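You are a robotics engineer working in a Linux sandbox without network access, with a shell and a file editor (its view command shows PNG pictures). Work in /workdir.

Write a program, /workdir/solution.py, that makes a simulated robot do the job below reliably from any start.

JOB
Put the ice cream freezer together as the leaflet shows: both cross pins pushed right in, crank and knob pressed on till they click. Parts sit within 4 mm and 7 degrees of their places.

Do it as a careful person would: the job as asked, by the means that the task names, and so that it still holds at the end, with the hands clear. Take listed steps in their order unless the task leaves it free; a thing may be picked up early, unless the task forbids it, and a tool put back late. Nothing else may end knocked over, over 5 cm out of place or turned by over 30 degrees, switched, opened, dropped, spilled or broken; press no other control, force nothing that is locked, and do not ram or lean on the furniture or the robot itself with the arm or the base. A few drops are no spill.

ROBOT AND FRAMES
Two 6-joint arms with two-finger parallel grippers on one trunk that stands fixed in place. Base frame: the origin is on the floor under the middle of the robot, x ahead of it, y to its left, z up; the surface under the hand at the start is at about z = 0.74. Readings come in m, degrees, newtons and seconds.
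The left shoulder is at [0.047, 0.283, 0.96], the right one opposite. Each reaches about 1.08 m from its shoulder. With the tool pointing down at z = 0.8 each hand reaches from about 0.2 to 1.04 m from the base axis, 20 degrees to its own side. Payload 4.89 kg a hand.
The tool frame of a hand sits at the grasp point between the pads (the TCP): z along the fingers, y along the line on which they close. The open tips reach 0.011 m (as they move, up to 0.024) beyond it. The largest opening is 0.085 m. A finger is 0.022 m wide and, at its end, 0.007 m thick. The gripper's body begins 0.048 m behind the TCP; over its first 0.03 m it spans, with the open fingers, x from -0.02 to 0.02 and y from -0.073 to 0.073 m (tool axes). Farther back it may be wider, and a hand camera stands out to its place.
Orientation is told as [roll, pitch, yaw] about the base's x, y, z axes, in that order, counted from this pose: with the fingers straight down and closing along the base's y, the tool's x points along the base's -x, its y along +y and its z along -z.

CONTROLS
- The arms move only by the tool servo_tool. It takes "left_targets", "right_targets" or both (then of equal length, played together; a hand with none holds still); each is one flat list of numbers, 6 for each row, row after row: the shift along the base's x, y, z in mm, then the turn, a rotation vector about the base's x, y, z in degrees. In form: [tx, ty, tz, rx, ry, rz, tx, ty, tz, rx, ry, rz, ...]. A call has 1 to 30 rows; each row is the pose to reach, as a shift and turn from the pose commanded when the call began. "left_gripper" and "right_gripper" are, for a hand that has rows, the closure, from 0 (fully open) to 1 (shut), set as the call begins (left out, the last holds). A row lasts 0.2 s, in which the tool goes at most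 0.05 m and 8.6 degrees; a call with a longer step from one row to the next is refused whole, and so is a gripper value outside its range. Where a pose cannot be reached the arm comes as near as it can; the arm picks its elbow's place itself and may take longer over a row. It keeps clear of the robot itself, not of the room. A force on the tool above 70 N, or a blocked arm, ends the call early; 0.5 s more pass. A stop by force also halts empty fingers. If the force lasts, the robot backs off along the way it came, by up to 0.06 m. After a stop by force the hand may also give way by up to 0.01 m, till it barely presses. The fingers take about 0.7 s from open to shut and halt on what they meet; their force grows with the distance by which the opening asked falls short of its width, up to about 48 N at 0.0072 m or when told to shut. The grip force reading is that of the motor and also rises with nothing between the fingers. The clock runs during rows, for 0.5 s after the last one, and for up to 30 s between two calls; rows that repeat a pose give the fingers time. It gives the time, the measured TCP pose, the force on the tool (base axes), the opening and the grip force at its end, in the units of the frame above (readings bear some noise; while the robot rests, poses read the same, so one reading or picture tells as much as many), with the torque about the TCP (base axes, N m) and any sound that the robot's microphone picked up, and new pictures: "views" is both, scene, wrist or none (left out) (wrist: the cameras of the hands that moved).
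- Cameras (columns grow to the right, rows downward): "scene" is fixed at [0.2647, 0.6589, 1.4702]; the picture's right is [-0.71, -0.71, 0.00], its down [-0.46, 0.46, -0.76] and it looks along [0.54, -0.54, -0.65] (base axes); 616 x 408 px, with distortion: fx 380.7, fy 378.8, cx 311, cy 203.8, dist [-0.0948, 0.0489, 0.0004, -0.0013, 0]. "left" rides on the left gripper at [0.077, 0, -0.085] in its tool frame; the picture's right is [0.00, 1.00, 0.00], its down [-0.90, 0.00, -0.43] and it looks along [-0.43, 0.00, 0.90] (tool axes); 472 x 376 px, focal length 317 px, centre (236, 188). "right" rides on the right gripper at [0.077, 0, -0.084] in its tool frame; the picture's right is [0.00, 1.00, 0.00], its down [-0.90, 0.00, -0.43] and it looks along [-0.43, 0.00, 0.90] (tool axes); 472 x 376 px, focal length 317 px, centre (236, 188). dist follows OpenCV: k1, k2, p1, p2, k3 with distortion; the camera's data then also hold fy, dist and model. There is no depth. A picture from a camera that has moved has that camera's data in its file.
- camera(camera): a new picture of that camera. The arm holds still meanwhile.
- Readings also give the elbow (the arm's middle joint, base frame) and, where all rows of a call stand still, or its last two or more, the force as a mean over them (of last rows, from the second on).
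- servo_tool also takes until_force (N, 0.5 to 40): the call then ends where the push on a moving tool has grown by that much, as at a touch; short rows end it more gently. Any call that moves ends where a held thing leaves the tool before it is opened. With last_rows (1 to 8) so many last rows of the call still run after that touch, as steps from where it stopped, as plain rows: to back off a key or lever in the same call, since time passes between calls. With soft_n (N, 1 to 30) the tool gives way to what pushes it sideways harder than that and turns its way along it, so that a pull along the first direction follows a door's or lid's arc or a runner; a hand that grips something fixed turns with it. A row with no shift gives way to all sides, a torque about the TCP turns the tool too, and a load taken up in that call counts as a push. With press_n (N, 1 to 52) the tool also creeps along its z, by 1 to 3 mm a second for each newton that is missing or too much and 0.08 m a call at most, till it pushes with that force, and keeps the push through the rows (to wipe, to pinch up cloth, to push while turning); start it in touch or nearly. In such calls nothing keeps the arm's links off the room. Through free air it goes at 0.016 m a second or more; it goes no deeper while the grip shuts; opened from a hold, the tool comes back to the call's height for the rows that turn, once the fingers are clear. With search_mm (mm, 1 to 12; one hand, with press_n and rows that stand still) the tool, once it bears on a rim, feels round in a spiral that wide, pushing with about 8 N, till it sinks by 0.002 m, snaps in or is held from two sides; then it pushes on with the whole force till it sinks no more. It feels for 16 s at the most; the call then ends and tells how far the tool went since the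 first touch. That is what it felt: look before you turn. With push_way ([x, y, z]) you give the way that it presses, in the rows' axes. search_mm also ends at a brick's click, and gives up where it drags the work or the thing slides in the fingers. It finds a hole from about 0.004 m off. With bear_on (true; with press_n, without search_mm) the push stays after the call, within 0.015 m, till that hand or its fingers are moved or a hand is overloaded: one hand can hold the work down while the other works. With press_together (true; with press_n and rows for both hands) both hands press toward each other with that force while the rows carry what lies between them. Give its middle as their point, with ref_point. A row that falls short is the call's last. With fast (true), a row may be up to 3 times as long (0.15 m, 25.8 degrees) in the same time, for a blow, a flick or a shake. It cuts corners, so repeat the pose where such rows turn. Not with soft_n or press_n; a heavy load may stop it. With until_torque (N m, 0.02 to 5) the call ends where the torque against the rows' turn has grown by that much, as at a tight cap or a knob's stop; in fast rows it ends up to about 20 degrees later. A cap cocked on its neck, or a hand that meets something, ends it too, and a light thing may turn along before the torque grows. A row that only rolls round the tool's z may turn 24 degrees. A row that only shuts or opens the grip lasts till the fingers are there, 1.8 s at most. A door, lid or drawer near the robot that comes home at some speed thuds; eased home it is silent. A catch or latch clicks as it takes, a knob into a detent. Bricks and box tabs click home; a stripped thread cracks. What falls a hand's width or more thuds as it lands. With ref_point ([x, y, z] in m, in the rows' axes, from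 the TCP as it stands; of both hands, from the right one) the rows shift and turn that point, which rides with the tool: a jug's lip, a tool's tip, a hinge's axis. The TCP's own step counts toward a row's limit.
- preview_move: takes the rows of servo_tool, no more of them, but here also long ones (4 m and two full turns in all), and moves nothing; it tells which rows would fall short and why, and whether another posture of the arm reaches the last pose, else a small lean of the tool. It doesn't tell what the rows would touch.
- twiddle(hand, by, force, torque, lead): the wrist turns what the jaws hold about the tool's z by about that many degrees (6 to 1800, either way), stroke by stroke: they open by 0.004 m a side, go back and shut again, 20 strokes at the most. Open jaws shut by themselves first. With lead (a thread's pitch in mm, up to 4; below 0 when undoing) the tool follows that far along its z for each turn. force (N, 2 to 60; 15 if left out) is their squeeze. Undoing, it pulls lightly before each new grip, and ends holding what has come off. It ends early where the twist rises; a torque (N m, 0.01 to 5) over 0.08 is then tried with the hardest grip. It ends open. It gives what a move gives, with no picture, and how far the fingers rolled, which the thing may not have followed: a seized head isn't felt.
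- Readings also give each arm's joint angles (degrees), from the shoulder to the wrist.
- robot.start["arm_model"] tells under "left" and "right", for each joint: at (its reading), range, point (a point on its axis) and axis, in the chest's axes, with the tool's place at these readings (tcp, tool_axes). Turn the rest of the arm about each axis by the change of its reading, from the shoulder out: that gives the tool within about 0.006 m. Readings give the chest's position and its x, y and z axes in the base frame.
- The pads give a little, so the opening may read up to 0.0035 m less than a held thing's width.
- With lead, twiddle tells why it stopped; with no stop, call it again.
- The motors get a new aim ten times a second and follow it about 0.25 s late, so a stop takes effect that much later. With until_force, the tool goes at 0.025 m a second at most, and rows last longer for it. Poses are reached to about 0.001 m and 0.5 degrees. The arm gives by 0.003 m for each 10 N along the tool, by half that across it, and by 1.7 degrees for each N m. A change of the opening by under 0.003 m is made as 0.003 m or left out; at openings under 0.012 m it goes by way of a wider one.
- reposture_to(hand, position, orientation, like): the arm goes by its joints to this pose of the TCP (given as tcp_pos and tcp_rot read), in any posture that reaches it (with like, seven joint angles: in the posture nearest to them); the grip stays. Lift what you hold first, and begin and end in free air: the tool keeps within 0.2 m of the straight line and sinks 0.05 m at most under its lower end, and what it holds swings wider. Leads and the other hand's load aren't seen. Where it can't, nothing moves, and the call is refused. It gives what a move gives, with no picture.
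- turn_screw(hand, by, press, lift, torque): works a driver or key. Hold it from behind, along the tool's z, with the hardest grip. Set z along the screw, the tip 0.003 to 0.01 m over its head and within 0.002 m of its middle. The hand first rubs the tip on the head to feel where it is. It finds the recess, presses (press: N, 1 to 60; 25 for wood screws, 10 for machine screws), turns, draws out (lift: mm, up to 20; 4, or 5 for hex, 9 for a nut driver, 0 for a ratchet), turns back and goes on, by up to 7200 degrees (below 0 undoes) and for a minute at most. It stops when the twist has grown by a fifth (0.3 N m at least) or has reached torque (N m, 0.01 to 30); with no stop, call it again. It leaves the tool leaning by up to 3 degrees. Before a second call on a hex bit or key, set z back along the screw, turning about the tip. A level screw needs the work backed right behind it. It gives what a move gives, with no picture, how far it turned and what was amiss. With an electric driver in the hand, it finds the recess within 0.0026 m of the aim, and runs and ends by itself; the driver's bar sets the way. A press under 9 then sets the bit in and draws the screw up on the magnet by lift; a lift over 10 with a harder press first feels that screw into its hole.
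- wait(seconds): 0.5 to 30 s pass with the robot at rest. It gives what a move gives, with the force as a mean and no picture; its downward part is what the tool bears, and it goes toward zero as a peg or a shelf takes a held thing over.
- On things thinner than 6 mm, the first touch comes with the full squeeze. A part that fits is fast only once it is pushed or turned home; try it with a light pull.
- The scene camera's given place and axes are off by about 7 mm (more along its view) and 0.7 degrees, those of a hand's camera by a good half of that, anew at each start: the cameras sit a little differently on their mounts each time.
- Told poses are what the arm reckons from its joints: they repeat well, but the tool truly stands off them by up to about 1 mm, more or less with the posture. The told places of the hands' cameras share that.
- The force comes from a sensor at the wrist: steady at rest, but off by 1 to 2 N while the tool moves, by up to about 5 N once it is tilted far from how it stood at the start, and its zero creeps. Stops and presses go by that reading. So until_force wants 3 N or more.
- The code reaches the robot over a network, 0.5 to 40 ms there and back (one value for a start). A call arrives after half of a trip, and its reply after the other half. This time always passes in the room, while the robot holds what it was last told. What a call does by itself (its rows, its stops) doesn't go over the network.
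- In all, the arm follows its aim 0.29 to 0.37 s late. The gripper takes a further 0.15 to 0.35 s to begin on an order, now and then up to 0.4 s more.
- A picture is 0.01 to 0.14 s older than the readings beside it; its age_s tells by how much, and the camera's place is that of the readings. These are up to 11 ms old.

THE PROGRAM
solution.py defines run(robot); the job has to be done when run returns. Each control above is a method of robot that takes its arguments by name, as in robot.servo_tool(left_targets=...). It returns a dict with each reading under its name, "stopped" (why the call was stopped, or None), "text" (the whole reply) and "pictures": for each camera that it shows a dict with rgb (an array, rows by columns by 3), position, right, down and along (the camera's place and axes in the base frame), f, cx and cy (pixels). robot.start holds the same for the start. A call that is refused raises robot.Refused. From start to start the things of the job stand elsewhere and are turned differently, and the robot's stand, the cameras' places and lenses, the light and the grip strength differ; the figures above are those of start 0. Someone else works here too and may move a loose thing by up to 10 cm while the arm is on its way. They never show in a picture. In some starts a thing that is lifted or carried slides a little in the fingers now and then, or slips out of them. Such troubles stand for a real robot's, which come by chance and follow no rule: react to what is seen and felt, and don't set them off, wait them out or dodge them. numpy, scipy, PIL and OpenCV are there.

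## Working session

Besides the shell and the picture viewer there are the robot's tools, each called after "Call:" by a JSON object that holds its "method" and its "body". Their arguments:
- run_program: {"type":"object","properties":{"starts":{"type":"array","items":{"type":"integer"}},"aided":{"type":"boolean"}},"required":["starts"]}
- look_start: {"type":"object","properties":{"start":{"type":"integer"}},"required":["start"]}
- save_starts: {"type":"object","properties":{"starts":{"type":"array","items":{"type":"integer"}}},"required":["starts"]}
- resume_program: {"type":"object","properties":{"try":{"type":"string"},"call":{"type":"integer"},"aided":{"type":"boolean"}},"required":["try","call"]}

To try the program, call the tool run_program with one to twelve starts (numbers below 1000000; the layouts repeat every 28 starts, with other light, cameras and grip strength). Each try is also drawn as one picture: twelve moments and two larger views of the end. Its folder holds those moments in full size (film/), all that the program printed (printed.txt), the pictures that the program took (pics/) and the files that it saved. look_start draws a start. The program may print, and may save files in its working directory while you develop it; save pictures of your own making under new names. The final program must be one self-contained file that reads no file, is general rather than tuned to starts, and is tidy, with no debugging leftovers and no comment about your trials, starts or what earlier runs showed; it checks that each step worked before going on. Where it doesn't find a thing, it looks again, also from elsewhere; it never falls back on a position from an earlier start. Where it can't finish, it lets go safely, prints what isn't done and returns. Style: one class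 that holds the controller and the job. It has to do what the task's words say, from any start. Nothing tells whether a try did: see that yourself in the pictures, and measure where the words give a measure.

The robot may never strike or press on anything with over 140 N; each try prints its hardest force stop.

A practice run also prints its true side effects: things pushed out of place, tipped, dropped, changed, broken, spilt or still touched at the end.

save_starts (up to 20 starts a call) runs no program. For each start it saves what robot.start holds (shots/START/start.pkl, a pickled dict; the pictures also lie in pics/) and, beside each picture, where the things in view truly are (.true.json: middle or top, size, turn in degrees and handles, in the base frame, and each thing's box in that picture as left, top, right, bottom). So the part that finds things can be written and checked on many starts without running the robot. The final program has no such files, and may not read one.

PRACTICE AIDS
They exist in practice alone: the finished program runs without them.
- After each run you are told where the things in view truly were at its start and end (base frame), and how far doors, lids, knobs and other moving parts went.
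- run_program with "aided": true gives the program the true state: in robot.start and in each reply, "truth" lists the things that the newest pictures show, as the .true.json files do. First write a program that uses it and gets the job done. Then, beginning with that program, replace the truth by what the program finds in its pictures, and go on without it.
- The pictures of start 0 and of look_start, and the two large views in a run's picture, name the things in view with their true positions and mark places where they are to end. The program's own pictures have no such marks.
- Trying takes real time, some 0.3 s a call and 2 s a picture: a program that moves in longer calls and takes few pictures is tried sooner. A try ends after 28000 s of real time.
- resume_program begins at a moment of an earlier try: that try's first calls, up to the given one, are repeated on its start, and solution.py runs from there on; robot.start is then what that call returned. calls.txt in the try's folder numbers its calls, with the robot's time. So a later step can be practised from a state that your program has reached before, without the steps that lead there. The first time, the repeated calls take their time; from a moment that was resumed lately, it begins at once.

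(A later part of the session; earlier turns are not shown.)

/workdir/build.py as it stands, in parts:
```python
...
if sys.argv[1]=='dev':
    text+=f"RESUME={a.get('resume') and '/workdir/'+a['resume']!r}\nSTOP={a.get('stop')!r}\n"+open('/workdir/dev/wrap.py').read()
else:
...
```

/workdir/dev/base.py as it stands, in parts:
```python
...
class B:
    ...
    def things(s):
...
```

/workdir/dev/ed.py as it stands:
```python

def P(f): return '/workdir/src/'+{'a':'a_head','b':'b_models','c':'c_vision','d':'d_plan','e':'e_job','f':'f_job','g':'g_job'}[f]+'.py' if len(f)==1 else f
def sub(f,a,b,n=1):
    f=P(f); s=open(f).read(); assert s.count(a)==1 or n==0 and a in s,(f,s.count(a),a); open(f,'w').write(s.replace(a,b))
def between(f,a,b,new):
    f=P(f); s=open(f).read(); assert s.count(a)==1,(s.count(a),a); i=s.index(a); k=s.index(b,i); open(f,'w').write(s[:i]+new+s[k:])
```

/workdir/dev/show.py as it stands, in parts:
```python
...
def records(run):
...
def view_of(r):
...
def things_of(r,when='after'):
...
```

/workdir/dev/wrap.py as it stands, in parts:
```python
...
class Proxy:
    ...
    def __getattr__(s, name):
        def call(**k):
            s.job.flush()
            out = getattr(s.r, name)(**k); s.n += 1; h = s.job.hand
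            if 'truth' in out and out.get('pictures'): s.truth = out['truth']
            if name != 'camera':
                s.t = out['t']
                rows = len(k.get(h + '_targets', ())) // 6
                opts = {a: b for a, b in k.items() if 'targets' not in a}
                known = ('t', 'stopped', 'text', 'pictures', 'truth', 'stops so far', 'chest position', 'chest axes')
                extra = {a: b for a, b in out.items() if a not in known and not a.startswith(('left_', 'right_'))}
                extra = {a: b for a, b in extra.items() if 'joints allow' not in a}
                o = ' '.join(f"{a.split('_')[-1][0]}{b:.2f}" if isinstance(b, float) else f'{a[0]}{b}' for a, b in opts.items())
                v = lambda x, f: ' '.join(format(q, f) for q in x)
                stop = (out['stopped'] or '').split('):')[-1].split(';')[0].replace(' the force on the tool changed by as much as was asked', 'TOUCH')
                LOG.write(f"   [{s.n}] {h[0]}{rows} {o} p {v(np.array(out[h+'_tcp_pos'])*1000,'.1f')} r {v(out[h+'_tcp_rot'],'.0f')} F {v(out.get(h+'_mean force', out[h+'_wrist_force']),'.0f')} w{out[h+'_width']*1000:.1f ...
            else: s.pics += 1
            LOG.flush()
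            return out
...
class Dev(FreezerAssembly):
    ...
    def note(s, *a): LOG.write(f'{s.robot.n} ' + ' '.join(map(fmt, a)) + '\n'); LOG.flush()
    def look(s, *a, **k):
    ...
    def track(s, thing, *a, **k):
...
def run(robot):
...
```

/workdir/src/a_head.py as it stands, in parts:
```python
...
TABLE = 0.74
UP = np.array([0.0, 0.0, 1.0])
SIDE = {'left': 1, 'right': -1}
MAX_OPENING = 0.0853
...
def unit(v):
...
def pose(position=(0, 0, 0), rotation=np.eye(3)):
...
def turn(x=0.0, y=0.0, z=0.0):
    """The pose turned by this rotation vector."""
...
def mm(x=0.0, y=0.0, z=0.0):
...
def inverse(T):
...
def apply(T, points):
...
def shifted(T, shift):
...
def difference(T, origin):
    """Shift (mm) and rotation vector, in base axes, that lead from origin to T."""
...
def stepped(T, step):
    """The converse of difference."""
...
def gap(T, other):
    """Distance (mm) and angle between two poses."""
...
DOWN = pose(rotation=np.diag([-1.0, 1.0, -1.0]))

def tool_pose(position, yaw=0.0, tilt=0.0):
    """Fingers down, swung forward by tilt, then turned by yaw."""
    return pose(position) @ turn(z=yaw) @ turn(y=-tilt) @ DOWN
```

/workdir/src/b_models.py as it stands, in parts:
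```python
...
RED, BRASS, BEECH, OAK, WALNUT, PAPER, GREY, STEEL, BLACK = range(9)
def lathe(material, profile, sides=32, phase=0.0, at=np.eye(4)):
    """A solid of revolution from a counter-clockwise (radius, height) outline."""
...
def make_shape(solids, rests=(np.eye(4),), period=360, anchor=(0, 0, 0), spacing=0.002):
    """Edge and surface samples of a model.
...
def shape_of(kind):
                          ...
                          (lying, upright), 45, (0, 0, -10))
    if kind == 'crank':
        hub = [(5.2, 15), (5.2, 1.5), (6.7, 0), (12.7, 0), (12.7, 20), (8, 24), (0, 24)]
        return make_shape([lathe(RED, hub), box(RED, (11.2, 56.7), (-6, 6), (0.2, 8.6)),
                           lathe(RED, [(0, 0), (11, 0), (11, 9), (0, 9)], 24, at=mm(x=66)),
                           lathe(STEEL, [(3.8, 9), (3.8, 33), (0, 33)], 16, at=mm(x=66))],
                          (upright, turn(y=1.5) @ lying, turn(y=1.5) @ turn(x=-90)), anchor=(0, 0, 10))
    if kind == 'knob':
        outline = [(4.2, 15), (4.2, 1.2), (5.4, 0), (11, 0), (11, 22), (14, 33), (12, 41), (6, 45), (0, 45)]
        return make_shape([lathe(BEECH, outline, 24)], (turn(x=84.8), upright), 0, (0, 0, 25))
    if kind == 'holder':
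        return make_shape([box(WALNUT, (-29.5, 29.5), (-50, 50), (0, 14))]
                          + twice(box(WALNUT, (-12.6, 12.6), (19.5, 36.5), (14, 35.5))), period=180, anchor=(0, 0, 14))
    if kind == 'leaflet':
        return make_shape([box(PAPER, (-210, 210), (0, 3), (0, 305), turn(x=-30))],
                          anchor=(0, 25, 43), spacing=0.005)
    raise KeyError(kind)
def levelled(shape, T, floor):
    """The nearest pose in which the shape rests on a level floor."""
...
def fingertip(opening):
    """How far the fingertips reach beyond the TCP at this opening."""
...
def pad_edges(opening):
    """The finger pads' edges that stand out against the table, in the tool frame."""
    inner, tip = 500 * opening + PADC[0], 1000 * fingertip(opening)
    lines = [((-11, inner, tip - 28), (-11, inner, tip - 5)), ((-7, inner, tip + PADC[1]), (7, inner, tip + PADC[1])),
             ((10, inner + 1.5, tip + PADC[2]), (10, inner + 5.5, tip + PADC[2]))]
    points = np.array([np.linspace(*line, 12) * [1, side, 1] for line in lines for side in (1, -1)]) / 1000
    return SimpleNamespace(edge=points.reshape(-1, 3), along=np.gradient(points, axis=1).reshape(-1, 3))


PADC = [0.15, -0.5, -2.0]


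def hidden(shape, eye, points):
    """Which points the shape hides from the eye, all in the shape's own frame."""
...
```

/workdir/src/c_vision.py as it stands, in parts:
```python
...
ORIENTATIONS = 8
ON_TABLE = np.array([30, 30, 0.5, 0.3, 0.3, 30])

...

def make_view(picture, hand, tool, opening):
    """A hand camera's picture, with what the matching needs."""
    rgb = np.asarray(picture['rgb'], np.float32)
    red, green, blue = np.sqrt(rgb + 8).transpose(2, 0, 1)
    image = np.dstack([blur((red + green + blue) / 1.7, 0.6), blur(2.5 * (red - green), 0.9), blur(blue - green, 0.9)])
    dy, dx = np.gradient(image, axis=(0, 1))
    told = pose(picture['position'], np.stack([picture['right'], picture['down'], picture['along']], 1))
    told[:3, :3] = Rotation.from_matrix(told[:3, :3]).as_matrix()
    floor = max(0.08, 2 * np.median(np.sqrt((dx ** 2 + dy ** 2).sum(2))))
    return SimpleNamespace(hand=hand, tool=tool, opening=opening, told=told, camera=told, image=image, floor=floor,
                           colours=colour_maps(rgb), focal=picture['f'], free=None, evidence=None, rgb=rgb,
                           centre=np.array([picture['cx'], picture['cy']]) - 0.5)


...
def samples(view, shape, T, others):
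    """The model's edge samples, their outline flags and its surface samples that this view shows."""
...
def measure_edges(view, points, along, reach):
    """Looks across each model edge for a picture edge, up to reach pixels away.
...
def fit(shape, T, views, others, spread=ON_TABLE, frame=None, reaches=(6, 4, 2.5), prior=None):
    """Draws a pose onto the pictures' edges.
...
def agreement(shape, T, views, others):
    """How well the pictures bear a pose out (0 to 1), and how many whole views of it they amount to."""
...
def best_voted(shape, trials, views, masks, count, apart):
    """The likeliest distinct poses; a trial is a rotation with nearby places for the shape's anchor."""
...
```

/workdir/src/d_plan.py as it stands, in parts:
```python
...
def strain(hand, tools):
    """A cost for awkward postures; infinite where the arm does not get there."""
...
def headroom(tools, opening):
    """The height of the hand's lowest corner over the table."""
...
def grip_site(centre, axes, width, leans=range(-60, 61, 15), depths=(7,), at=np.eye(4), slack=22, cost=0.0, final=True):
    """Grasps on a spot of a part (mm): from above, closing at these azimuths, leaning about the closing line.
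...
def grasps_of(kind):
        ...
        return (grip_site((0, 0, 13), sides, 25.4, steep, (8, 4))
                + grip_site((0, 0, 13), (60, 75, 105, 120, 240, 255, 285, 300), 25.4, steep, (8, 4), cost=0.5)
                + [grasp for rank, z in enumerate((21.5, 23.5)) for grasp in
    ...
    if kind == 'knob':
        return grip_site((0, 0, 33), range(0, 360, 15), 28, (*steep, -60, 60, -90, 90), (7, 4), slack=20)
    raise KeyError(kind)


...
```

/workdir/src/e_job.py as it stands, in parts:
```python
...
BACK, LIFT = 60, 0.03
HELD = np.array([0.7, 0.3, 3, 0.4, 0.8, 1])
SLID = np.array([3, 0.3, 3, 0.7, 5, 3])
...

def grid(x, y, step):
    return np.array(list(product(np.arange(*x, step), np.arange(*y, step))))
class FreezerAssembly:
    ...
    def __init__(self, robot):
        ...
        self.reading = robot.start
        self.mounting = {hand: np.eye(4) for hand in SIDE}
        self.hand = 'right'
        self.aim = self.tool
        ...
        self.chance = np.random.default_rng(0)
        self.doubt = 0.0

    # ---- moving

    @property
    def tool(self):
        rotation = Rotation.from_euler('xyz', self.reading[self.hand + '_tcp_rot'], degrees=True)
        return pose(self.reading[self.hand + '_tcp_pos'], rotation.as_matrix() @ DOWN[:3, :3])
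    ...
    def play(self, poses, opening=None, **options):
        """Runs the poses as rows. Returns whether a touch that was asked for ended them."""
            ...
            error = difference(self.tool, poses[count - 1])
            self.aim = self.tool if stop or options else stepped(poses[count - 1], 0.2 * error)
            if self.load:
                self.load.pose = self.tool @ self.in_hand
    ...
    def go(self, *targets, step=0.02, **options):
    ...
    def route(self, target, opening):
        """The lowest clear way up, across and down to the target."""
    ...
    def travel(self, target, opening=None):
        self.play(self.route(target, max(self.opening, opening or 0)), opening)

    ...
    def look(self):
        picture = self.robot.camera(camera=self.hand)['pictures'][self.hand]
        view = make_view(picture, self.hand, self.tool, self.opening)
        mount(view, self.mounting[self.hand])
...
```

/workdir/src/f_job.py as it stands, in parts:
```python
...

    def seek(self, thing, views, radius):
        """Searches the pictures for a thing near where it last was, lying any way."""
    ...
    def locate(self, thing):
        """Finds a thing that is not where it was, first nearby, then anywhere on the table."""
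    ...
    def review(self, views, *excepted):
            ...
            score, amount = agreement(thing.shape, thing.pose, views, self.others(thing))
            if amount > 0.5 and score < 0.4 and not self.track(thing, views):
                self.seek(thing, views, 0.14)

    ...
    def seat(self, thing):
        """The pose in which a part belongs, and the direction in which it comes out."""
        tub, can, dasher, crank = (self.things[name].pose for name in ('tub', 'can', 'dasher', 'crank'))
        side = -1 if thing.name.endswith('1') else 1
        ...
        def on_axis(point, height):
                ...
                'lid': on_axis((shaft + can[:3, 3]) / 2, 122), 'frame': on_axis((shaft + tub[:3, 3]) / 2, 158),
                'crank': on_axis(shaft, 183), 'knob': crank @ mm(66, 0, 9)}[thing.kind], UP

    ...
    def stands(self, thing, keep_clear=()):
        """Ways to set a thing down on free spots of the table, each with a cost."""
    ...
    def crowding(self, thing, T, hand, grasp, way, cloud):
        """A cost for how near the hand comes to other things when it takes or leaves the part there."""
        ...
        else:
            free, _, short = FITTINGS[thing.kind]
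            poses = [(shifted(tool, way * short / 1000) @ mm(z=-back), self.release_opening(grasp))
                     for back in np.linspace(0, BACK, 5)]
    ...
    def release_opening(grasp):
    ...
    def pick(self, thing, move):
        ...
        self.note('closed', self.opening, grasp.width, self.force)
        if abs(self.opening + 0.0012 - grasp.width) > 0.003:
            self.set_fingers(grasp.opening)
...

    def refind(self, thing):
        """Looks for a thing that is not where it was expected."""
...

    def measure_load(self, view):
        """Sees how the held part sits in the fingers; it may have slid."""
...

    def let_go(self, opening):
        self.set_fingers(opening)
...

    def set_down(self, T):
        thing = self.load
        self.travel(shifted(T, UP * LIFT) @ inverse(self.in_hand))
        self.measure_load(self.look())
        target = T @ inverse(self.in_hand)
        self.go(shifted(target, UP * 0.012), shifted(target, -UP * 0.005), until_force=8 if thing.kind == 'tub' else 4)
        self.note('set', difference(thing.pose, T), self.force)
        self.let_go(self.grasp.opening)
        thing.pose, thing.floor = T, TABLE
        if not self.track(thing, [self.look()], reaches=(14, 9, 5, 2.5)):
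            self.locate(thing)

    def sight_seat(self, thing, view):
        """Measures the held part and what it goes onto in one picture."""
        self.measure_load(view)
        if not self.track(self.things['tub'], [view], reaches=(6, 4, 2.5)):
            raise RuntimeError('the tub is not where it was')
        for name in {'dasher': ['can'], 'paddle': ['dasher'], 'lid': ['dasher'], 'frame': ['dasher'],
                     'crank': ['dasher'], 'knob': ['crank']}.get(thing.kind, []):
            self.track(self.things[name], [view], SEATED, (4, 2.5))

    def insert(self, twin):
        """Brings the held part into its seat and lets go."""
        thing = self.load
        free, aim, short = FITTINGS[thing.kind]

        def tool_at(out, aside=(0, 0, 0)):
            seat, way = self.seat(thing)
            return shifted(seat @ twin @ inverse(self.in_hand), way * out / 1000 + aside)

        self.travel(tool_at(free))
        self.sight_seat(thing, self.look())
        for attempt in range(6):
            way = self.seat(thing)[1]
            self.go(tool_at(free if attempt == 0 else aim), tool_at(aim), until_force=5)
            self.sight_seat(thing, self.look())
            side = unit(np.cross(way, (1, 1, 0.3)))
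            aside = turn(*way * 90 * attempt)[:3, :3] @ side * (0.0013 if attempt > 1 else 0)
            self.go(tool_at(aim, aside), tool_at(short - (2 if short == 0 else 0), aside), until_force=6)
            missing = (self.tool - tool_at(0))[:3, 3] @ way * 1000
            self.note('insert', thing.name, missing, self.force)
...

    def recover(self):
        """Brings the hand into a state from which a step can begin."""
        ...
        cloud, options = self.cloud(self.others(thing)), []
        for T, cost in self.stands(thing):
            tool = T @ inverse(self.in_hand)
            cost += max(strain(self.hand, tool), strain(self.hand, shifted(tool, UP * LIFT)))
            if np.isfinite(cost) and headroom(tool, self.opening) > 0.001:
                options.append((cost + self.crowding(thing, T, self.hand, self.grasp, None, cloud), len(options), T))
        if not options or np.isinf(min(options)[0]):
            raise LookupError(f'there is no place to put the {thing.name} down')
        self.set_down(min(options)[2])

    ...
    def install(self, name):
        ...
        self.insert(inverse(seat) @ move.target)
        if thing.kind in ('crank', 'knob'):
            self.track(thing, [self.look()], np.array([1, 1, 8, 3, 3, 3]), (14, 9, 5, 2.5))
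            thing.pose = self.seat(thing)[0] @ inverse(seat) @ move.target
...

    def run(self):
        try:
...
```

View /workdir/runs/018_start2/film.png

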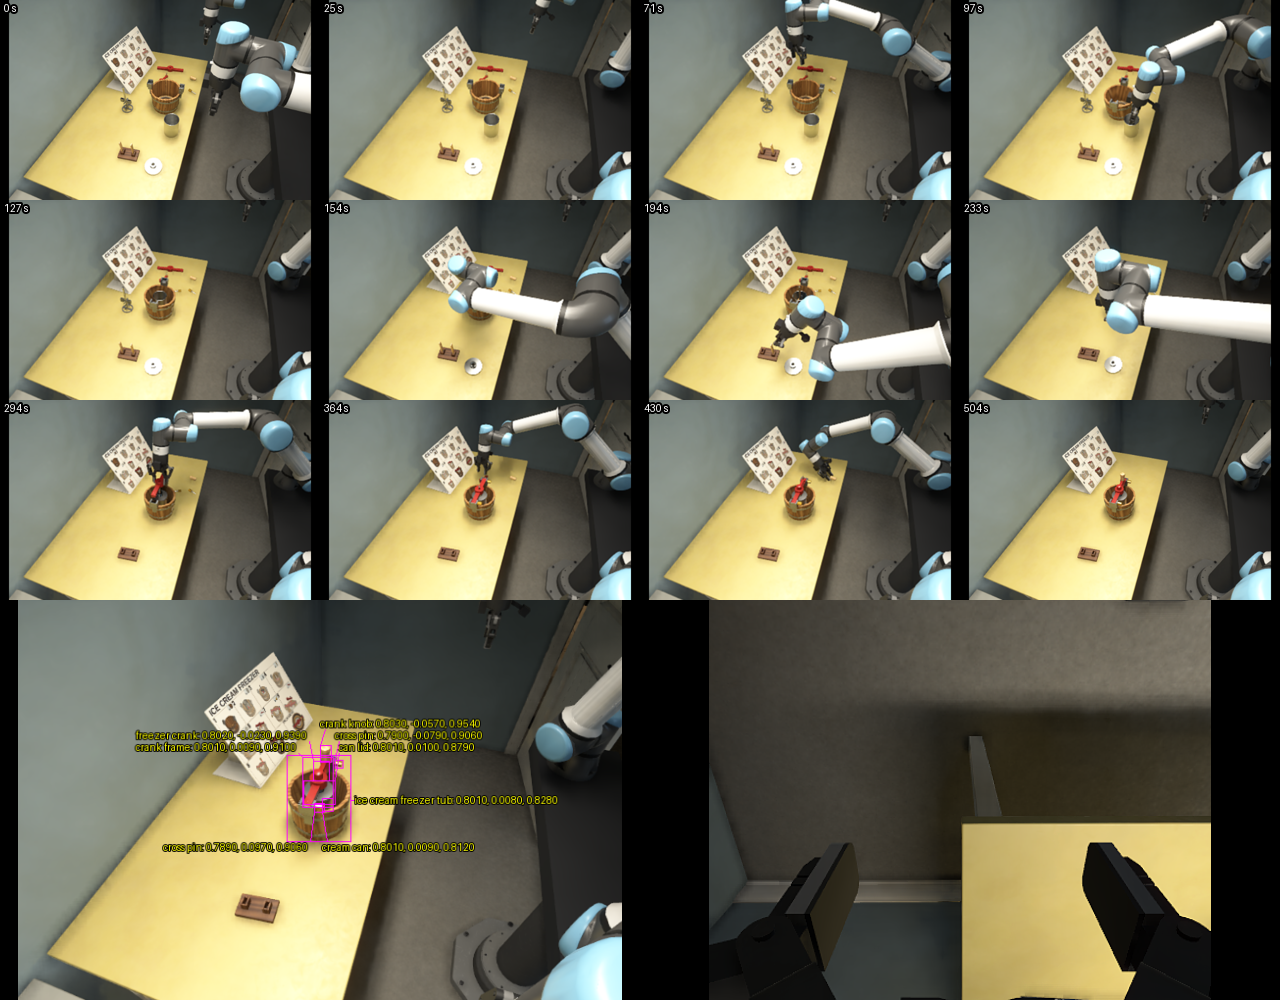

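```bash
cd /workdir/dev; python show.py 018_start2 237r 247r 249r 259r 263r 237 247 249 259 263 crop=knob:130 sc=2.4 cols=5; cd ..; sed -n '/install pin 1/,$p' runs/018_start9/log.txt | cut -c1-150 | sed 's/{.stopped.*//' | head -56
```

```text
160 ===== install pin 1 call 160 cpu 44.31
160 plan pin 1 0 2.16 right <661 -76 770 lean10 yaw101> <749 117 928 lean10 yaw0>
   [161] r8 g0.00 p 662.6 -86.7 929.0 r -0 -10 101 F 0 0 1 w84.8  
162 track pin 1 0.99 0.90 [-1.0 0.2 0.2 0.0 0.1 1.1] | err [2.2 -1.2 0.3] y12 t0 z740
   [163] r6 g0.59 p 661.7 -85.8 828.9 r 0 -10 102 F 0 0 1 w34.4  
164 track pin 1 0.99 1.00 [0.1 0.3 0.1 -0.0 0.0 0.2] | err [2.3 -1.0 0.4] y12 t0 z740
164 track pin 1 1.00 1.90 [-0.0 -0.2 0.2 -0.0 -0.0 -0.0] | err [2.3 -1.2 0.6] y12 t0 z740
   [165] r5 u5 p 660.2 -76.1 770.9 r 0 -10 102 F 0 0 0 w34.4  
   [166] r4 g1.00 p 660.2 -76.1 770.9 r 0 -10 102 F 0 0 0 w16.8  
166 closed 0.02 0.02 [0.2 0.2 0.4]
   [167] r5  p 660.5 -75.7 800.4 r 0 -10 102 F 0 0 -1 w16.8  
168 load pin 1 0.99 [0.4 1.1 0.5 -0.2 0.0 -0.8] | err [1.7 -0.6 0.5] y11 t1 z770
   [169] r22  p 701.7 116.5 927.4 r 0 -10 1 F 0 -0 -1 w16.8  
170 load pin 1 0.95 [-0.6 -0.9 -0.1 0.2 -0.0 0.4] | err [-1.2 0.8 0.4] y-90 t1 z896
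170 track tub 0.92 0.39 [0.6 0.5 0.2 0.2 0.1 -0.2] | err [-0.1 -0.3 -0.3] y-90 t0 z740
   [171] r3 u5 p 705.6 116.8 928.1 r 0 -10 0 F -0 -0 -1 w16.8  
172 load pin 1 0.98 [-0.1 -0.1 0.1 0.0 -0.1 0.3] | err [-1.4 1.0 0.3] y-90 t1 z897
172 track tub 0.92 0.39 [-0.1 0.4 0.2 0.0 -0.1 0.3] | err [-0.4 -0.1 -0.0] y-90 t0 z740
   [173] r5 u6 p 749.3 117.0 928.3 r 0 -9 0 F -4 -0 0 w16.8  
173 insert pin 1 -0.36 [-4.4 -0.4 0.5]
   [174] r4 g0.71 p 750.9 117.1 928.2 r 0 -9 0 F -1 -0 -0 w24.4  
   [175] r5  p 741.0 116.5 987.1 r 0 -10 0 F 0 0 -1 w24.4  
   [176] r2 g0.00 p 741.1 116.6 987.3 r 0 -10 0 F 0 0 -1 w85.2  
177 track pin 1 1.00 0.66 [-1.5 -0.3 -0.4 -0.1 -0.6 -0.5] | err [-0.9 0.2 -0.2] y-90 t2 z897
177 ===== install pin 2 call 177 cpu 45.20
177 plan pin 2 0 2.39 right <700 -108 767 lean0 yaw19> <753 -59 925 lean0 yaw-180>
   [178] r10 g0.00 p 700.9 -107.7 927.0 r 0 -0 19 F 0 -0 0 w85.2  
179 track pin 2 0.99 1.00 [0.1 0.8 0.2 0.1 -0.0 -0.9] | err [0.9 3.1 0.4] y108 t0 z740
   [180] r6 g0.59 p 701.2 -107.8 827.0 r 0 -0 18 F 0 0 0 w34.4  
181 track pin 2 1.00 1.00 [0.1 0.2 0.0 -0.1 -0.0 0.2] | err [1.0 3.3 0.5] y108 t0 z740
181 track pin 2 0.99 2.00 [-0.1 -0.1 0.1 0.0 -0.0 -0.0] | err [0.9 3.3 0.6] y108 t0 z740
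   [182] r5 u5 p 701.5 -106.6 767.3 r 0 -0 18 F -0 0 0 w34.4  
   [183] r4 g1.00 p 701.5 -106.6 767.4 r 0 -0 18 F 0 0 1 w16.4  
183 closed 0.02 0.02 [0.1 0.3 0.6]
   [184] r5  p 701.5 -106.7 796.9 r 0 -0 18 F -0 -0 -1 w16.4  
185 load pin 2 0.93 [0.0 0.4 0.1 -0.3 -0.1 0.7] | err [0.9 3.5 0.2] y108 t0 z770
   [186] r29  p 703.4 -58.6 925.2 r 0 0 173 F 0 0 -1 w16.4  
   [187] r2  p 706.0 -59.2 924.9 r 0 0 179 F -0 0 -0 w16.4  
188 load pin 2 0.99 [1.0 0.4 1.2 -0.1 0.2 -0.6] | err [-0.9 -0.1 1.4] y-91 t0 z898
188 track tub 0.89 0.25 [-0.6 -0.2 -1.4 0.1 -0.0 -0.1] | err [-2.0 -0.4 -1.3] y-90 t0 z740
   [189] r3 u5 p 708.5 -59.8 922.9 r 0 -0 -180 F 0 0 -0 w16.4  
190 load pin 2 1.00 [0.4 -0.2 -0.5 0.1 0.2 0.1] | err [-0.9 -0.5 0.9] y-90 t0 z895
190 track tub 0.91 0.25 [0.1 -0.2 0.2 -0.0 -0.0 -0.0] | err [-2.0 -0.5 -1.2] y-90 t0 z740
   [191] r5 u6 p 726.8 -59.1 922.6 r 0 -1 180 F 0 0 -1 w16.4 TOUCH 
191 insert pin 2 26.30 [0.4 0.0 -0.7]
   [192] r3  p 708.4 -58.4 922.4 r 0 -1 180 F 0 -0 -1 w16.4  
   [193] r3 u5 p 708.2 -58.4 923.4 r 0 -1 -180 F 0 -0 -1 w16.4  
194 load pin 2 0.99 [-0.0 0.1 -0.2 0.0 0.5 -0.3] | err [-1.3 -0.3 1.2] y-90 t0 z896
194 track tub 0.23 0.24 [0.8 3.0 3.2 1.0 -0.6 0.7] | err [-8.0 0.5 -1.2] y-85 t0 z740
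194 !!!! RuntimeError('the tub is not where it was')
   [195] r23  p 753.9 -291.4 923.8 r -0 -1 21 F -0 0 -0 w16.4  
   [196] r10  p 754.8 -331.3 796.4 r 0 -1 0 F -0 -0 -0 w16.4  
197 load pin 2 0.97 [-1.2 -0.5 -0.4 0.1 0.2 0.1] | err [-0.8 -0.0 0.8] y90 t0 z769
   [198] r3 u4 p 756.2 -330.5 767.3 r 0 -1 0 F 0 0 1 w16.4 TOUCH 
198 set [0.6 -0.3 0.4 0.1 0.2 0.2] [0.4 0.3 0.6]
   [199] r4 g0.59 p 756.2 -330.5 767.3 r 0 -1 0 F 0 0 0 w34.4  
```

View /workdir/dev/v.png

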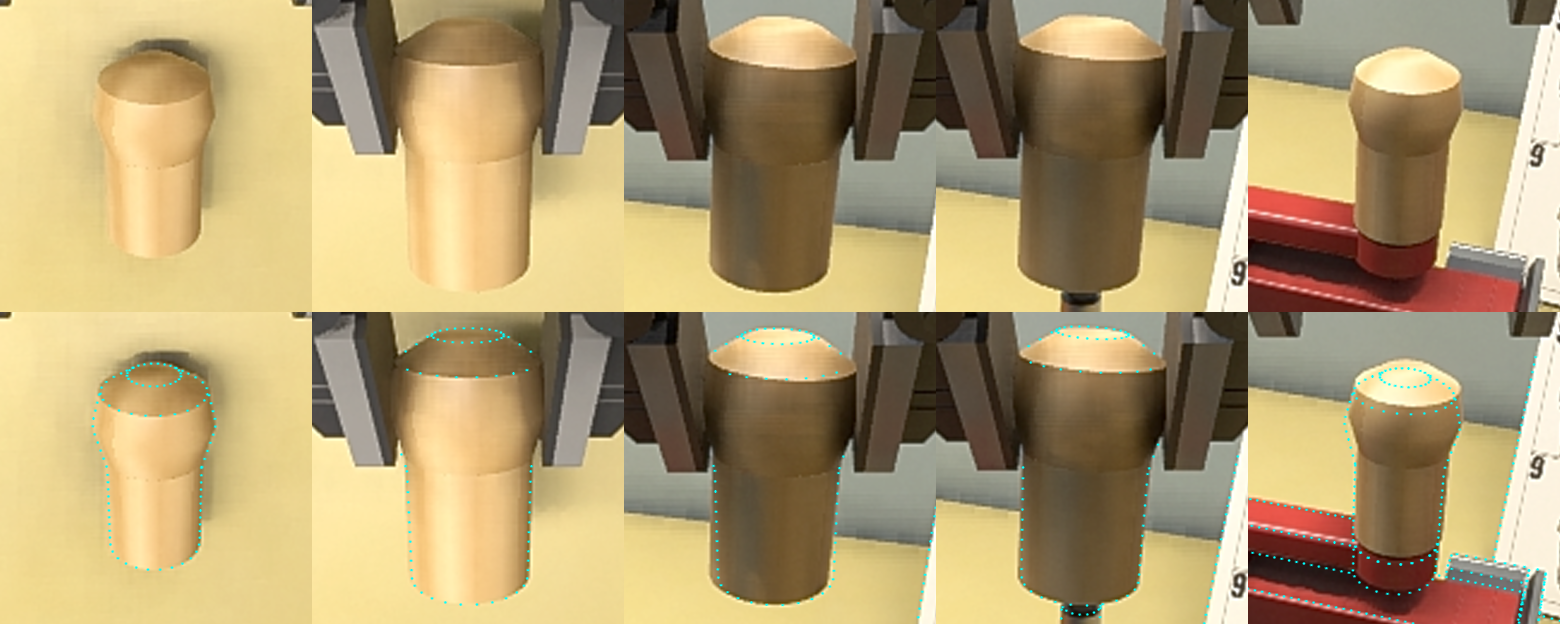

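```bash
cd /workdir/dev; cat > e3.py <<'E'
# fit knob profile
from show import *
from scipy.optimize import minimize
R=records('018_start2'); calls=[235,237,247,249,251,255,259,263,292]
V=[view_of(R[c]) for c in calls]; P=[things_of(R[c])['knob'].pose for c in calls]
def mk(p): return make_shape([lathe(BEECH,[(0,0),(p[0],0),(p[0],p[1]),(p[2],p[3]),(p[4],p[5]),(p[6],p[7]),(0,p[8])],24)],spacing=0.0015)
def cost(p,refit=False):
    s=mk(p); tot=0;n=0
    for i,v in enumerate(V):
        P[i]=T=fit(s,P[i],[v],[],np.array([1,1,1,2,2,2.]),reaches=(4,2.5)) if refit else P[i]
        e=samples(v,s,T,[])[0]; _,l,o,st=measure_edges(v,apply(T,s.edge[e]),s.along[e]@T[:3,:3].T,3); tot+=(l*st*np.minimum(o*o,2)).sum(); n+=(l*st).sum()
    return tot/n
p=np.array([11,22,14,33,12,41,6,45,45.2]); 
for it in range(5):
    print(p,cost(p,True))
    for k in (0,1,3,4,5,6,7,8):
        c=[(cost(p+d*np.eye(9)[k]),d) for d in np.array([-2,-1,0,1,2])*(0.1 if k in(0,4) else 0.4)]; p[k]+=min(c)[1]
E
OMP_NUM_THREADS=1 python e3.py
```

```text
[11.  22.  14.  33.  12.  41.   6.  45.  45.2] 0.3130114772567487
[11.2 22.8 14.  33.4 12.2 41.   5.6 45.  45.2] 0.11138899538950922
[11.3 23.6 14.  33.8 12.3 41.   5.6 45.  45.2] 0.08040119484569502
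[11.3 24.4 14.  33.8 12.3 41.   5.6 45.  45.2] 0.08407528882929224
[11.3 24.4 14.  33.4 12.3 41.   5.6 45.  45.2] 0.08452597526940683
```

```bash
cd /workdir/dev; grep -A3 "track paddle\|track lid\|track frame\|track can\|track dasher" ../runs/018_start2/log.txt | grep -B1 "=====" | grep track; sed -n '/install lid/,/install frame/p' ../runs/018_start2/log.txt | cut -c1-130 | sed 's/{.stopped.*//' | sed -n '10,26p'; python - <<'E'
from ed import *
sub('b',"outline = [(4.2, 15), (4.2, 1.2), (5.4, 0), (11, 0), (11, 22), (14, 33), (12, 41), (6, 45), (0, 45)]","outline = [(4.2, 15), (4.2, 1.2), (5.4, 0), (11.2, 0), (11.2, 24.5), (14, 33.7), (12.3, 41), (5.6, 45), (0, 45)]")
sub('d',"grip_site((0, 0, 33), range(0, 360, 15), 28,","grip_site((0, 0, 33.7), round_about, 28,")
between('b',"    inner, tip = 500 * opening + PADC[0]","    points = np.array([np.linspace","""    inner, tip = 500 * opening + 0.15, 1000 * fingertip(opening)
    lines = [((-11, inner, tip - 28), (-11, inner, tip - 5)), ((-7, inner, tip - 0.5), (7, inner, tip - 0.5)),
             ((10, inner + 1.5, tip - 2), (10, inner + 5.5, tip - 2))]
""")
sub('b',"PADC = [0.15, -0.5, -2.0]\n\n\n","")
sub('c',"ON_TABLE = np.array([30, 30, 0.5, 0.3, 0.3, 30])","ON_TABLE = np.array([30, 30, 0.4, 0.3, 0.3, 30])")
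sub('c','''def make_view(picture, hand, tool, opening):
    """A hand camera's picture, with what the matching needs."""''','''def camera_pose(picture):
    axes = np.stack([picture['right'], picture['down'], picture['along']], 1)
    return pose(picture['position'], Rotation.from_matrix(axes).as_matrix())


def make_view(picture, hand, tool, opening):
    """A hand camera's picture, with what the matching needs."""''')
between('c',"    told = pose(picture['position'], np.stack","    floor = max(0.08","    told = camera_pose(picture)\n")
sub('a',"def tool_pose(position","""def told_pose(reading, hand):
    rotation = Rotation.from_euler('xyz', reading[hand + '_tcp_rot'], degrees=True)
    return pose(reading[hand + '_tcp_pos'], rotation.as_matrix()) @ DOWN


def tool_pose(position""")
between('e',"        rotation = Rotation.from_euler('xyz', self.reading","\n    @property\n    def opening","        return told_pose(self.reading, self.hand)\n")
sub('e',"        self.mounting = {hand: np.eye(4) for hand in SIDE}\n","        self.lens = {hand: inverse(told_pose(robot.start, hand)) @ camera_pose(robot.start['pictures'][hand])\n                     for hand in SIDE}\n        self.mounting = {hand: np.eye(4) for hand in SIDE}\n")
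sub('e',"make_view(picture, self.hand, self.tool, self.opening)","make_view(picture, self.hand, camera_pose(picture) @ inverse(self.lens[self.hand]), self.opening)")
sub('e',"""            self.aim = self.tool if stop or options else stepped(poses[count - 1], 0.2 * error)
""","""            astray = stop or (gap(self.tool, poses[count - 1]) > (1.5, 1)).any()
            self.aim = stepped(poses[count - 1], error if astray else 0.2 * error)
            self.clicked |= 'snap' in self.reading.get('heard', '')
""")
sub('e',"        self.doubt = 0.0\n","        self.doubt = 0.0\n        self.clicked = False\n")
sub('e',"self.play(self.route(target, max(self.opening, opening or 0)), opening)","self.play(self.route(target, max(self.opening, opening or 0)) + [target], opening)")
between('e',"HELD = np.array","def grid(",'''
# How far (mm, degrees) a fit may stray: on the table, in a seat, under closing fingers, sliding in them.
LOOSE = np.array([10, 10, 0.2, 0.2, 0.2, 10])
SEATED = np.array([1, 1, 0.2, 0.1, 0.1, 2])
GRIPPED = np.array([1.5, 0.2, 0.2, 0.3, 0.3, 3])
SLID = np.array([1, 0.3, 4, 1, 1, 2])

# For each part, in mm out of its seat: where it hovers, is aimed, is steered to and is far enough in to let go.
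FITTINGS = {'can': (150, 60, -2, 4), 'dasher': (145, 122, -2, 4), 'paddle': (135, 87, 48, 68), 'lid': (108, 86, -2, 4),
            'frame': (72, 50, -2, 4), 'pin': (50, 42, -2, 3), 'crank': (48, 25, -1, 8), 'knob': (52, 30, -1, 8)}


''')
sub('f',"            free, _, short = FITTINGS[thing.kind]\n","            free, _, short, _ = np.maximum(0, FITTINGS[thing.kind])\n")
sub('f',"    def seek(self, thing, views, radius):",'''    def follow(self, thing, views, radius=0.14):
        """Like track, for a thing that may have been pushed some way."""
        return (self.track(thing, views) or self.track(thing, views, reaches=(20, 14, 9, 5, 2.5))
                or self.seek(thing, views, radius))

    def seek(self, thing, views, radius):''')
sub('f',"""            if amount > 0.5 and score < 0.4 and not self.track(thing, views):
                self.seek(thing, views, 0.14)""","""            if amount > 0.5 and score < 0.4:
                self.follow(thing, views)""")
between('f',"        if abs(self.opening + 0.0012 - grasp.width)","    def refind(self",'''        if abs(self.opening + 0.0007 - grasp.width) > 0.0025:
            self.let_go(grasp.opening)
            raise RuntimeError(f'the fingers missed the {thing.name}')
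        view = self.look()
        self.load, self.grasp, thing.fitted = thing, grasp, False
        self.in_hand = inverse(view.tool) @ thing.pose
        self.in_hand[1, 3] -= apply(self.in_hand, grasp.pivot)[1]
        T = fit(thing.shape, view.tool @ self.in_hand, [view], self.others(thing), GRIPPED, self.grip_frame(view.tool))
        self.note('gripped', agreement(thing.shape, T, [view], self.others(thing))[0], difference(T, view.tool @ self.in_hand))
        self.in_hand = inverse(view.tool) @ T
        self.go(shifted(self.aim, UP * LIFT), step=0.01)
        self.measure_load(self.look())
        return True

''')
between('f',"    def measure_load(self","    def let_go(",'''    def grip_frame(self, tool):
        """Axes at the held spot: level, along the closing line, and upward."""
        closing = tool[:3, 1]
        level = unit(np.cross(closing, UP))
        return pose(apply(tool @ self.in_hand, self.grasp.pivot), np.stack([level, closing, np.cross(level, closing)], 1))

    def measure_load(self, view):
        """Sees whether the held part has slid in the fingers."""
        load, tool = self.load, view.tool
        if self.opening < self.grasp.width - 0.0045:
            raise RuntimeError(f'the {load.name} slipped out')
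        shape, others, frame = load.shape, self.others(load), self.grip_frame(tool)
        prior = T = tool @ self.in_hand
        overhang = abs(apply(inverse(frame) @ prior, shape.middle)[0])
        spread = SLID + [0, 0, 0, 0, min(8, 600 * overhang), 0]
        score = steady = agreement(shape, prior, [view], others)[0]
        guesses = [prior]
        if score < 0.7:
            slides = np.insert(grid((-0.009, 0.0091), (-0.036, 0.009), 0.0015), 1, 0, 1) @ frame[:3, :3].T
            turned = [frame @ turn(y=angle) @ inverse(frame) @ prior for angle in np.linspace(-4, 4, 21) * spread[4]]
            trials = [(R[:3, :3], apply(R, shape.anchor) + slides) for R in turned]
            guesses += best_voted(shape, trials, [view], [view.free], 3, 0.003)
        for guess in guesses:
            guess = fit(shape, guess, [view], others, spread, frame, (9, 5, 2.5))
            better = agreement(shape, guess, [view], others)[0]
            if better > max(score + 0.08, 0.45):
                T, score = guess, better
        self.note('load', load.name, steady, score, difference(inverse(frame) @ T @ mm(*1000 * self.grasp.pivot), inverse(frame) @ prior @ mm(*1000 * self.grasp.pivot)) if T is not prior else '')
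        self.in_hand, load.pose = inverse(tool) @ T, T

''')
between('f',"    def set_down(self","    def recover(self",'''    def set_down(self, T):
        thing = self.load
        self.travel(shifted(T, UP * LIFT) @ inverse(self.in_hand))
        self.measure_load(self.look())
        target = T @ inverse(self.in_hand)
        self.go(shifted(target, UP * 0.012), shifted(target, -UP * 0.004), until_force=8 if thing.kind == 'tub' else 4)
        self.note('set', difference(thing.pose, T), self.force)
        self.let_go(self.grasp.opening)
        thing.pose, thing.floor = levelled(thing.shape, T, TABLE), TABLE
        if not self.follow(thing, [self.look()]):
            self.locate(thing)

    def sight_seat(self, thing, view):
        """Measures the held part and what it goes onto in one picture."""
        self.measure_load(view)
        if not self.follow(self.things['tub'], [view]):
            self.things['tub'].lost = True
            raise RuntimeError('the tub is not where it was')
        for name in {'dasher': ['can'], 'paddle': ['dasher'], 'lid': ['dasher'], 'frame': ['dasher'],
                     'crank': ['frame'], 'knob': ['crank']}.get(thing.kind, []):
            self.track(self.things[name], [view], SEATED, (4, 2.5))

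    def insert(self, twin):
        """Brings the held part into its seat and lets go."""
        thing = self.load
        free, aim, goal, enough = FITTINGS[thing.kind]
        gently = {'until_force': 3 if thing.kind == 'pin' else 4}

        def tool_at(out, aside=0):
            seat, way = self.seat(thing)
            return shifted(seat @ twin @ inverse(self.in_hand), (way * out + aside) / 1000)

        self.travel(tool_at(free))
        self.sight_seat(thing, self.look())
        self.go(tool_at(free), tool_at(aim), **gently)
        self.clicked = False
        for offset in ((0, 0), (0, 0), (1.3, 0), (-1.3, 0), (0, 1.3), (0, -1.3), (2.6, 0), (-2.6, 0)):
            view = self.look()
            self.sight_seat(thing, view)
            way = self.seat(thing)[1]
            across = unit(np.cross(way, view.camera[:3, 2]))
            aside = np.array(offset) @ [np.cross(across, way), across]
            self.go(tool_at(aim, aside), tool_at(goal, aside), **gently)
            out = (self.tool - tool_at(0))[:3, 3] @ way * 1000
            if out > enough:
                self.measure_load(self.look())
                out = (self.tool - tool_at(0))[:3, 3] @ way * 1000
            self.note('insert', thing.name, out, self.force)
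            if out < enough:
                thing.pose, thing.fitted = self.seat(thing)[0] @ twin, True
                thing.floor = apply(thing.pose, thing.shape.corners)[:, 2].min()
                self.let_go(self.release_opening(self.grasp))
                return
            self.go(shifted(self.aim, way * (aim - out) / 1000), step=0.01)
        raise RuntimeError(f'the {thing.name} does not go in')

    def press(self, thing):
        """Presses the crank or the knob on with the shut fingertips until it clicks."""
        top = apply(thing.pose, [0, 0, 0.045 if thing.kind == 'knob' else 0.024]) + UP * fingertip(0)
        tool = min((tool_pose(top, yaw) for yaw in range(-90, 91, 30)), key=lambda T: strain(self.hand, T))
        self.travel(shifted(tool, UP * 0.02), 0)
        self.go(shifted(tool, -UP * 0.004), until_force=4)
        for force in (12, 22, 32, 42, 52):
            if not self.clicked:
                self.play([self.aim] * 8, press_n=force)
                self.note('press', force, (self.tool - tool)[2, 3] * 1000)
        self.go(shifted(tool, UP * 0.05), step=0.01)

''')
between('f',"        for T, cost in self.stands(thing):\n            tool","        if not options or",'''        for T, cost in self.stands(thing):
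            drop = max(0, 0.002 - headroom(T @ inverse(self.in_hand), self.grasp.opening))
            T = shifted(T, UP * drop)
            tool = T @ inverse(self.in_hand)
            cost += 200 * drop + max(strain(self.hand, tool), strain(self.hand, shifted(tool, UP * LIFT)))
            if np.isfinite(cost):
                options.append((cost + self.crowding(thing, T, self.hand, self.grasp, None, cloud), len(options), T))
''')
between('f',"        if thing.kind in ('crank', 'knob'):\n            self.track","    def run(self","""        if thing.kind in ('crank', 'knob') and not self.clicked:
            self.track(thing, [self.look()], np.array([1, 1, 2, 0.5, 0.5, 3]))
            self.press(thing)
        self.play([self.aim] * 2, MAX_OPENING if thing.kind != 'paddle' else None)
        self.track(thing, [self.look()], SEATED)
        return True

""")
sub('f',"""'crank': on_axis(shaft, 183)""","""'crank': on_axis((shaft + frame[:3, 3]) / 2, 182.5)""")
sub('f',"tub, can, dasher, crank = (self.things[name].pose for name in ('tub', 'can', 'dasher', 'crank'))","tub, can, dasher, frame, crank = (self.things[name].pose for name in ('tub', 'can', 'dasher', 'frame', 'crank'))")
w='/workdir/dev/wrap.py'
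sub(w,"if 'joints allow' not in a}","if 'joints allow' not in a and 'stopped in' not in a}")
E
cd ..; python build.py dev
```

```text
53 track can 0.95 1.01 [-0.6 -1.1 -0.1 -0.2 -0.0 -0.0] | err [0.6 -0.2 0.1] y28 t0 z754
71 track dasher 0.89 0.39 [-0.2 -0.0 -1.0 0.4 0.2 0.1] | err [-1.2 -1.9 -0.2] y-90 t0 z758
88 track paddle 1 0.72 0.28 [0.0 0.5 -50.2 0.0 0.0 -0.3] | err [-0.4 -0.5 -0.3] y-90 t0 z763
105 track paddle 2 0.43 0.31 [1.7 0.0 -48.9 -0.3 -0.3 0.1] | err [1.4 -1.1 0.6] y-90 t1 z763
136 track lid 0.90 0.86 [-0.8 0.6 0.3 0.1 -0.4 0.6] | err [-0.8 -1.3 -0.2] y92 t1 z862
154 track frame 0.70 0.82 [-0.1 0.4 -0.2 0.3 0.0 0.1] | err [0.9 -0.1 0.7] y90 t0 z898
111 closed 0.03 0.03 [0.2 0.3 -0.1]
   [112] l5  p 720.0 354.9 809.9 r 0 0 16 F 0 0 -1 w28.7  
113 load lid 0.76 [0.6 -0.1 -0.1 -0.0 0.1 -0.3] | err [1.2 -0.1 -1.4] y112 t0 z769
   [114] l23  p 738.1 274.4 1016.5 r 0 0 5 F 1 1 0 w0.0  the held thing left the tool {'heard': 'thud', 'stopped in row 11 (left h
114 !!!! RuntimeError('the lid slipped out')
   [115] l4  p 738.5 274.4 1056.5 r -0 0 5 F 1 0 -0 w0.0  
   [116] l7 g0.00 p 631.2 274.2 1007.4 r 0 0 -0 F 1 0 0 w85.1  
   [118] l12 g0.00 p 710.8 378.0 1007.6 r -0 -0 -75 F 0 1 -0 w85.1  
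119 seek lid 0.81 <721 346 739 lean0 yaw-180>
119 plan lid 0 0.09 left <722 346 781 lean0 yaw-30> <800 9 904 lean0 yaw-30>
   [120] l11 g0.00 p 722.0 347.1 940.6 r -0 0 -30 F -0 1 -0 w85.1  
121 track lid 0.85 0.98 [0.8 0.0 -0.4 0.1 -0.1 -0.4] | err [0.2 -1.6 -1.4] y87 t0 z740
   [122] l6 g0.40 p 722.4 346.4 840.8 r -0 0 -30 F 0 0 0 w51.1  
123 track lid 0.86 1.00 [0.4 0.0 0.0 0.3 0.5 -1.7] | err [0.6 -1.6 -1.4] y87 t0 z740
123 track lid 0.86 1.98 [-0.1 -0.0 -0.1 -0.1 -0.0 -0.2] | err [0.6 -1.6 -1.5] y87 t0 z740
   [124] l5 u5 p 723.1 345.6 780.2 r -0 1 -32 F 1 0 0 w51.1  
   [125] l4 g1.00 p 723.0 345.6 780.2 r -0 1 -32 F 1 0 0 w29.7  
1628 lines
```

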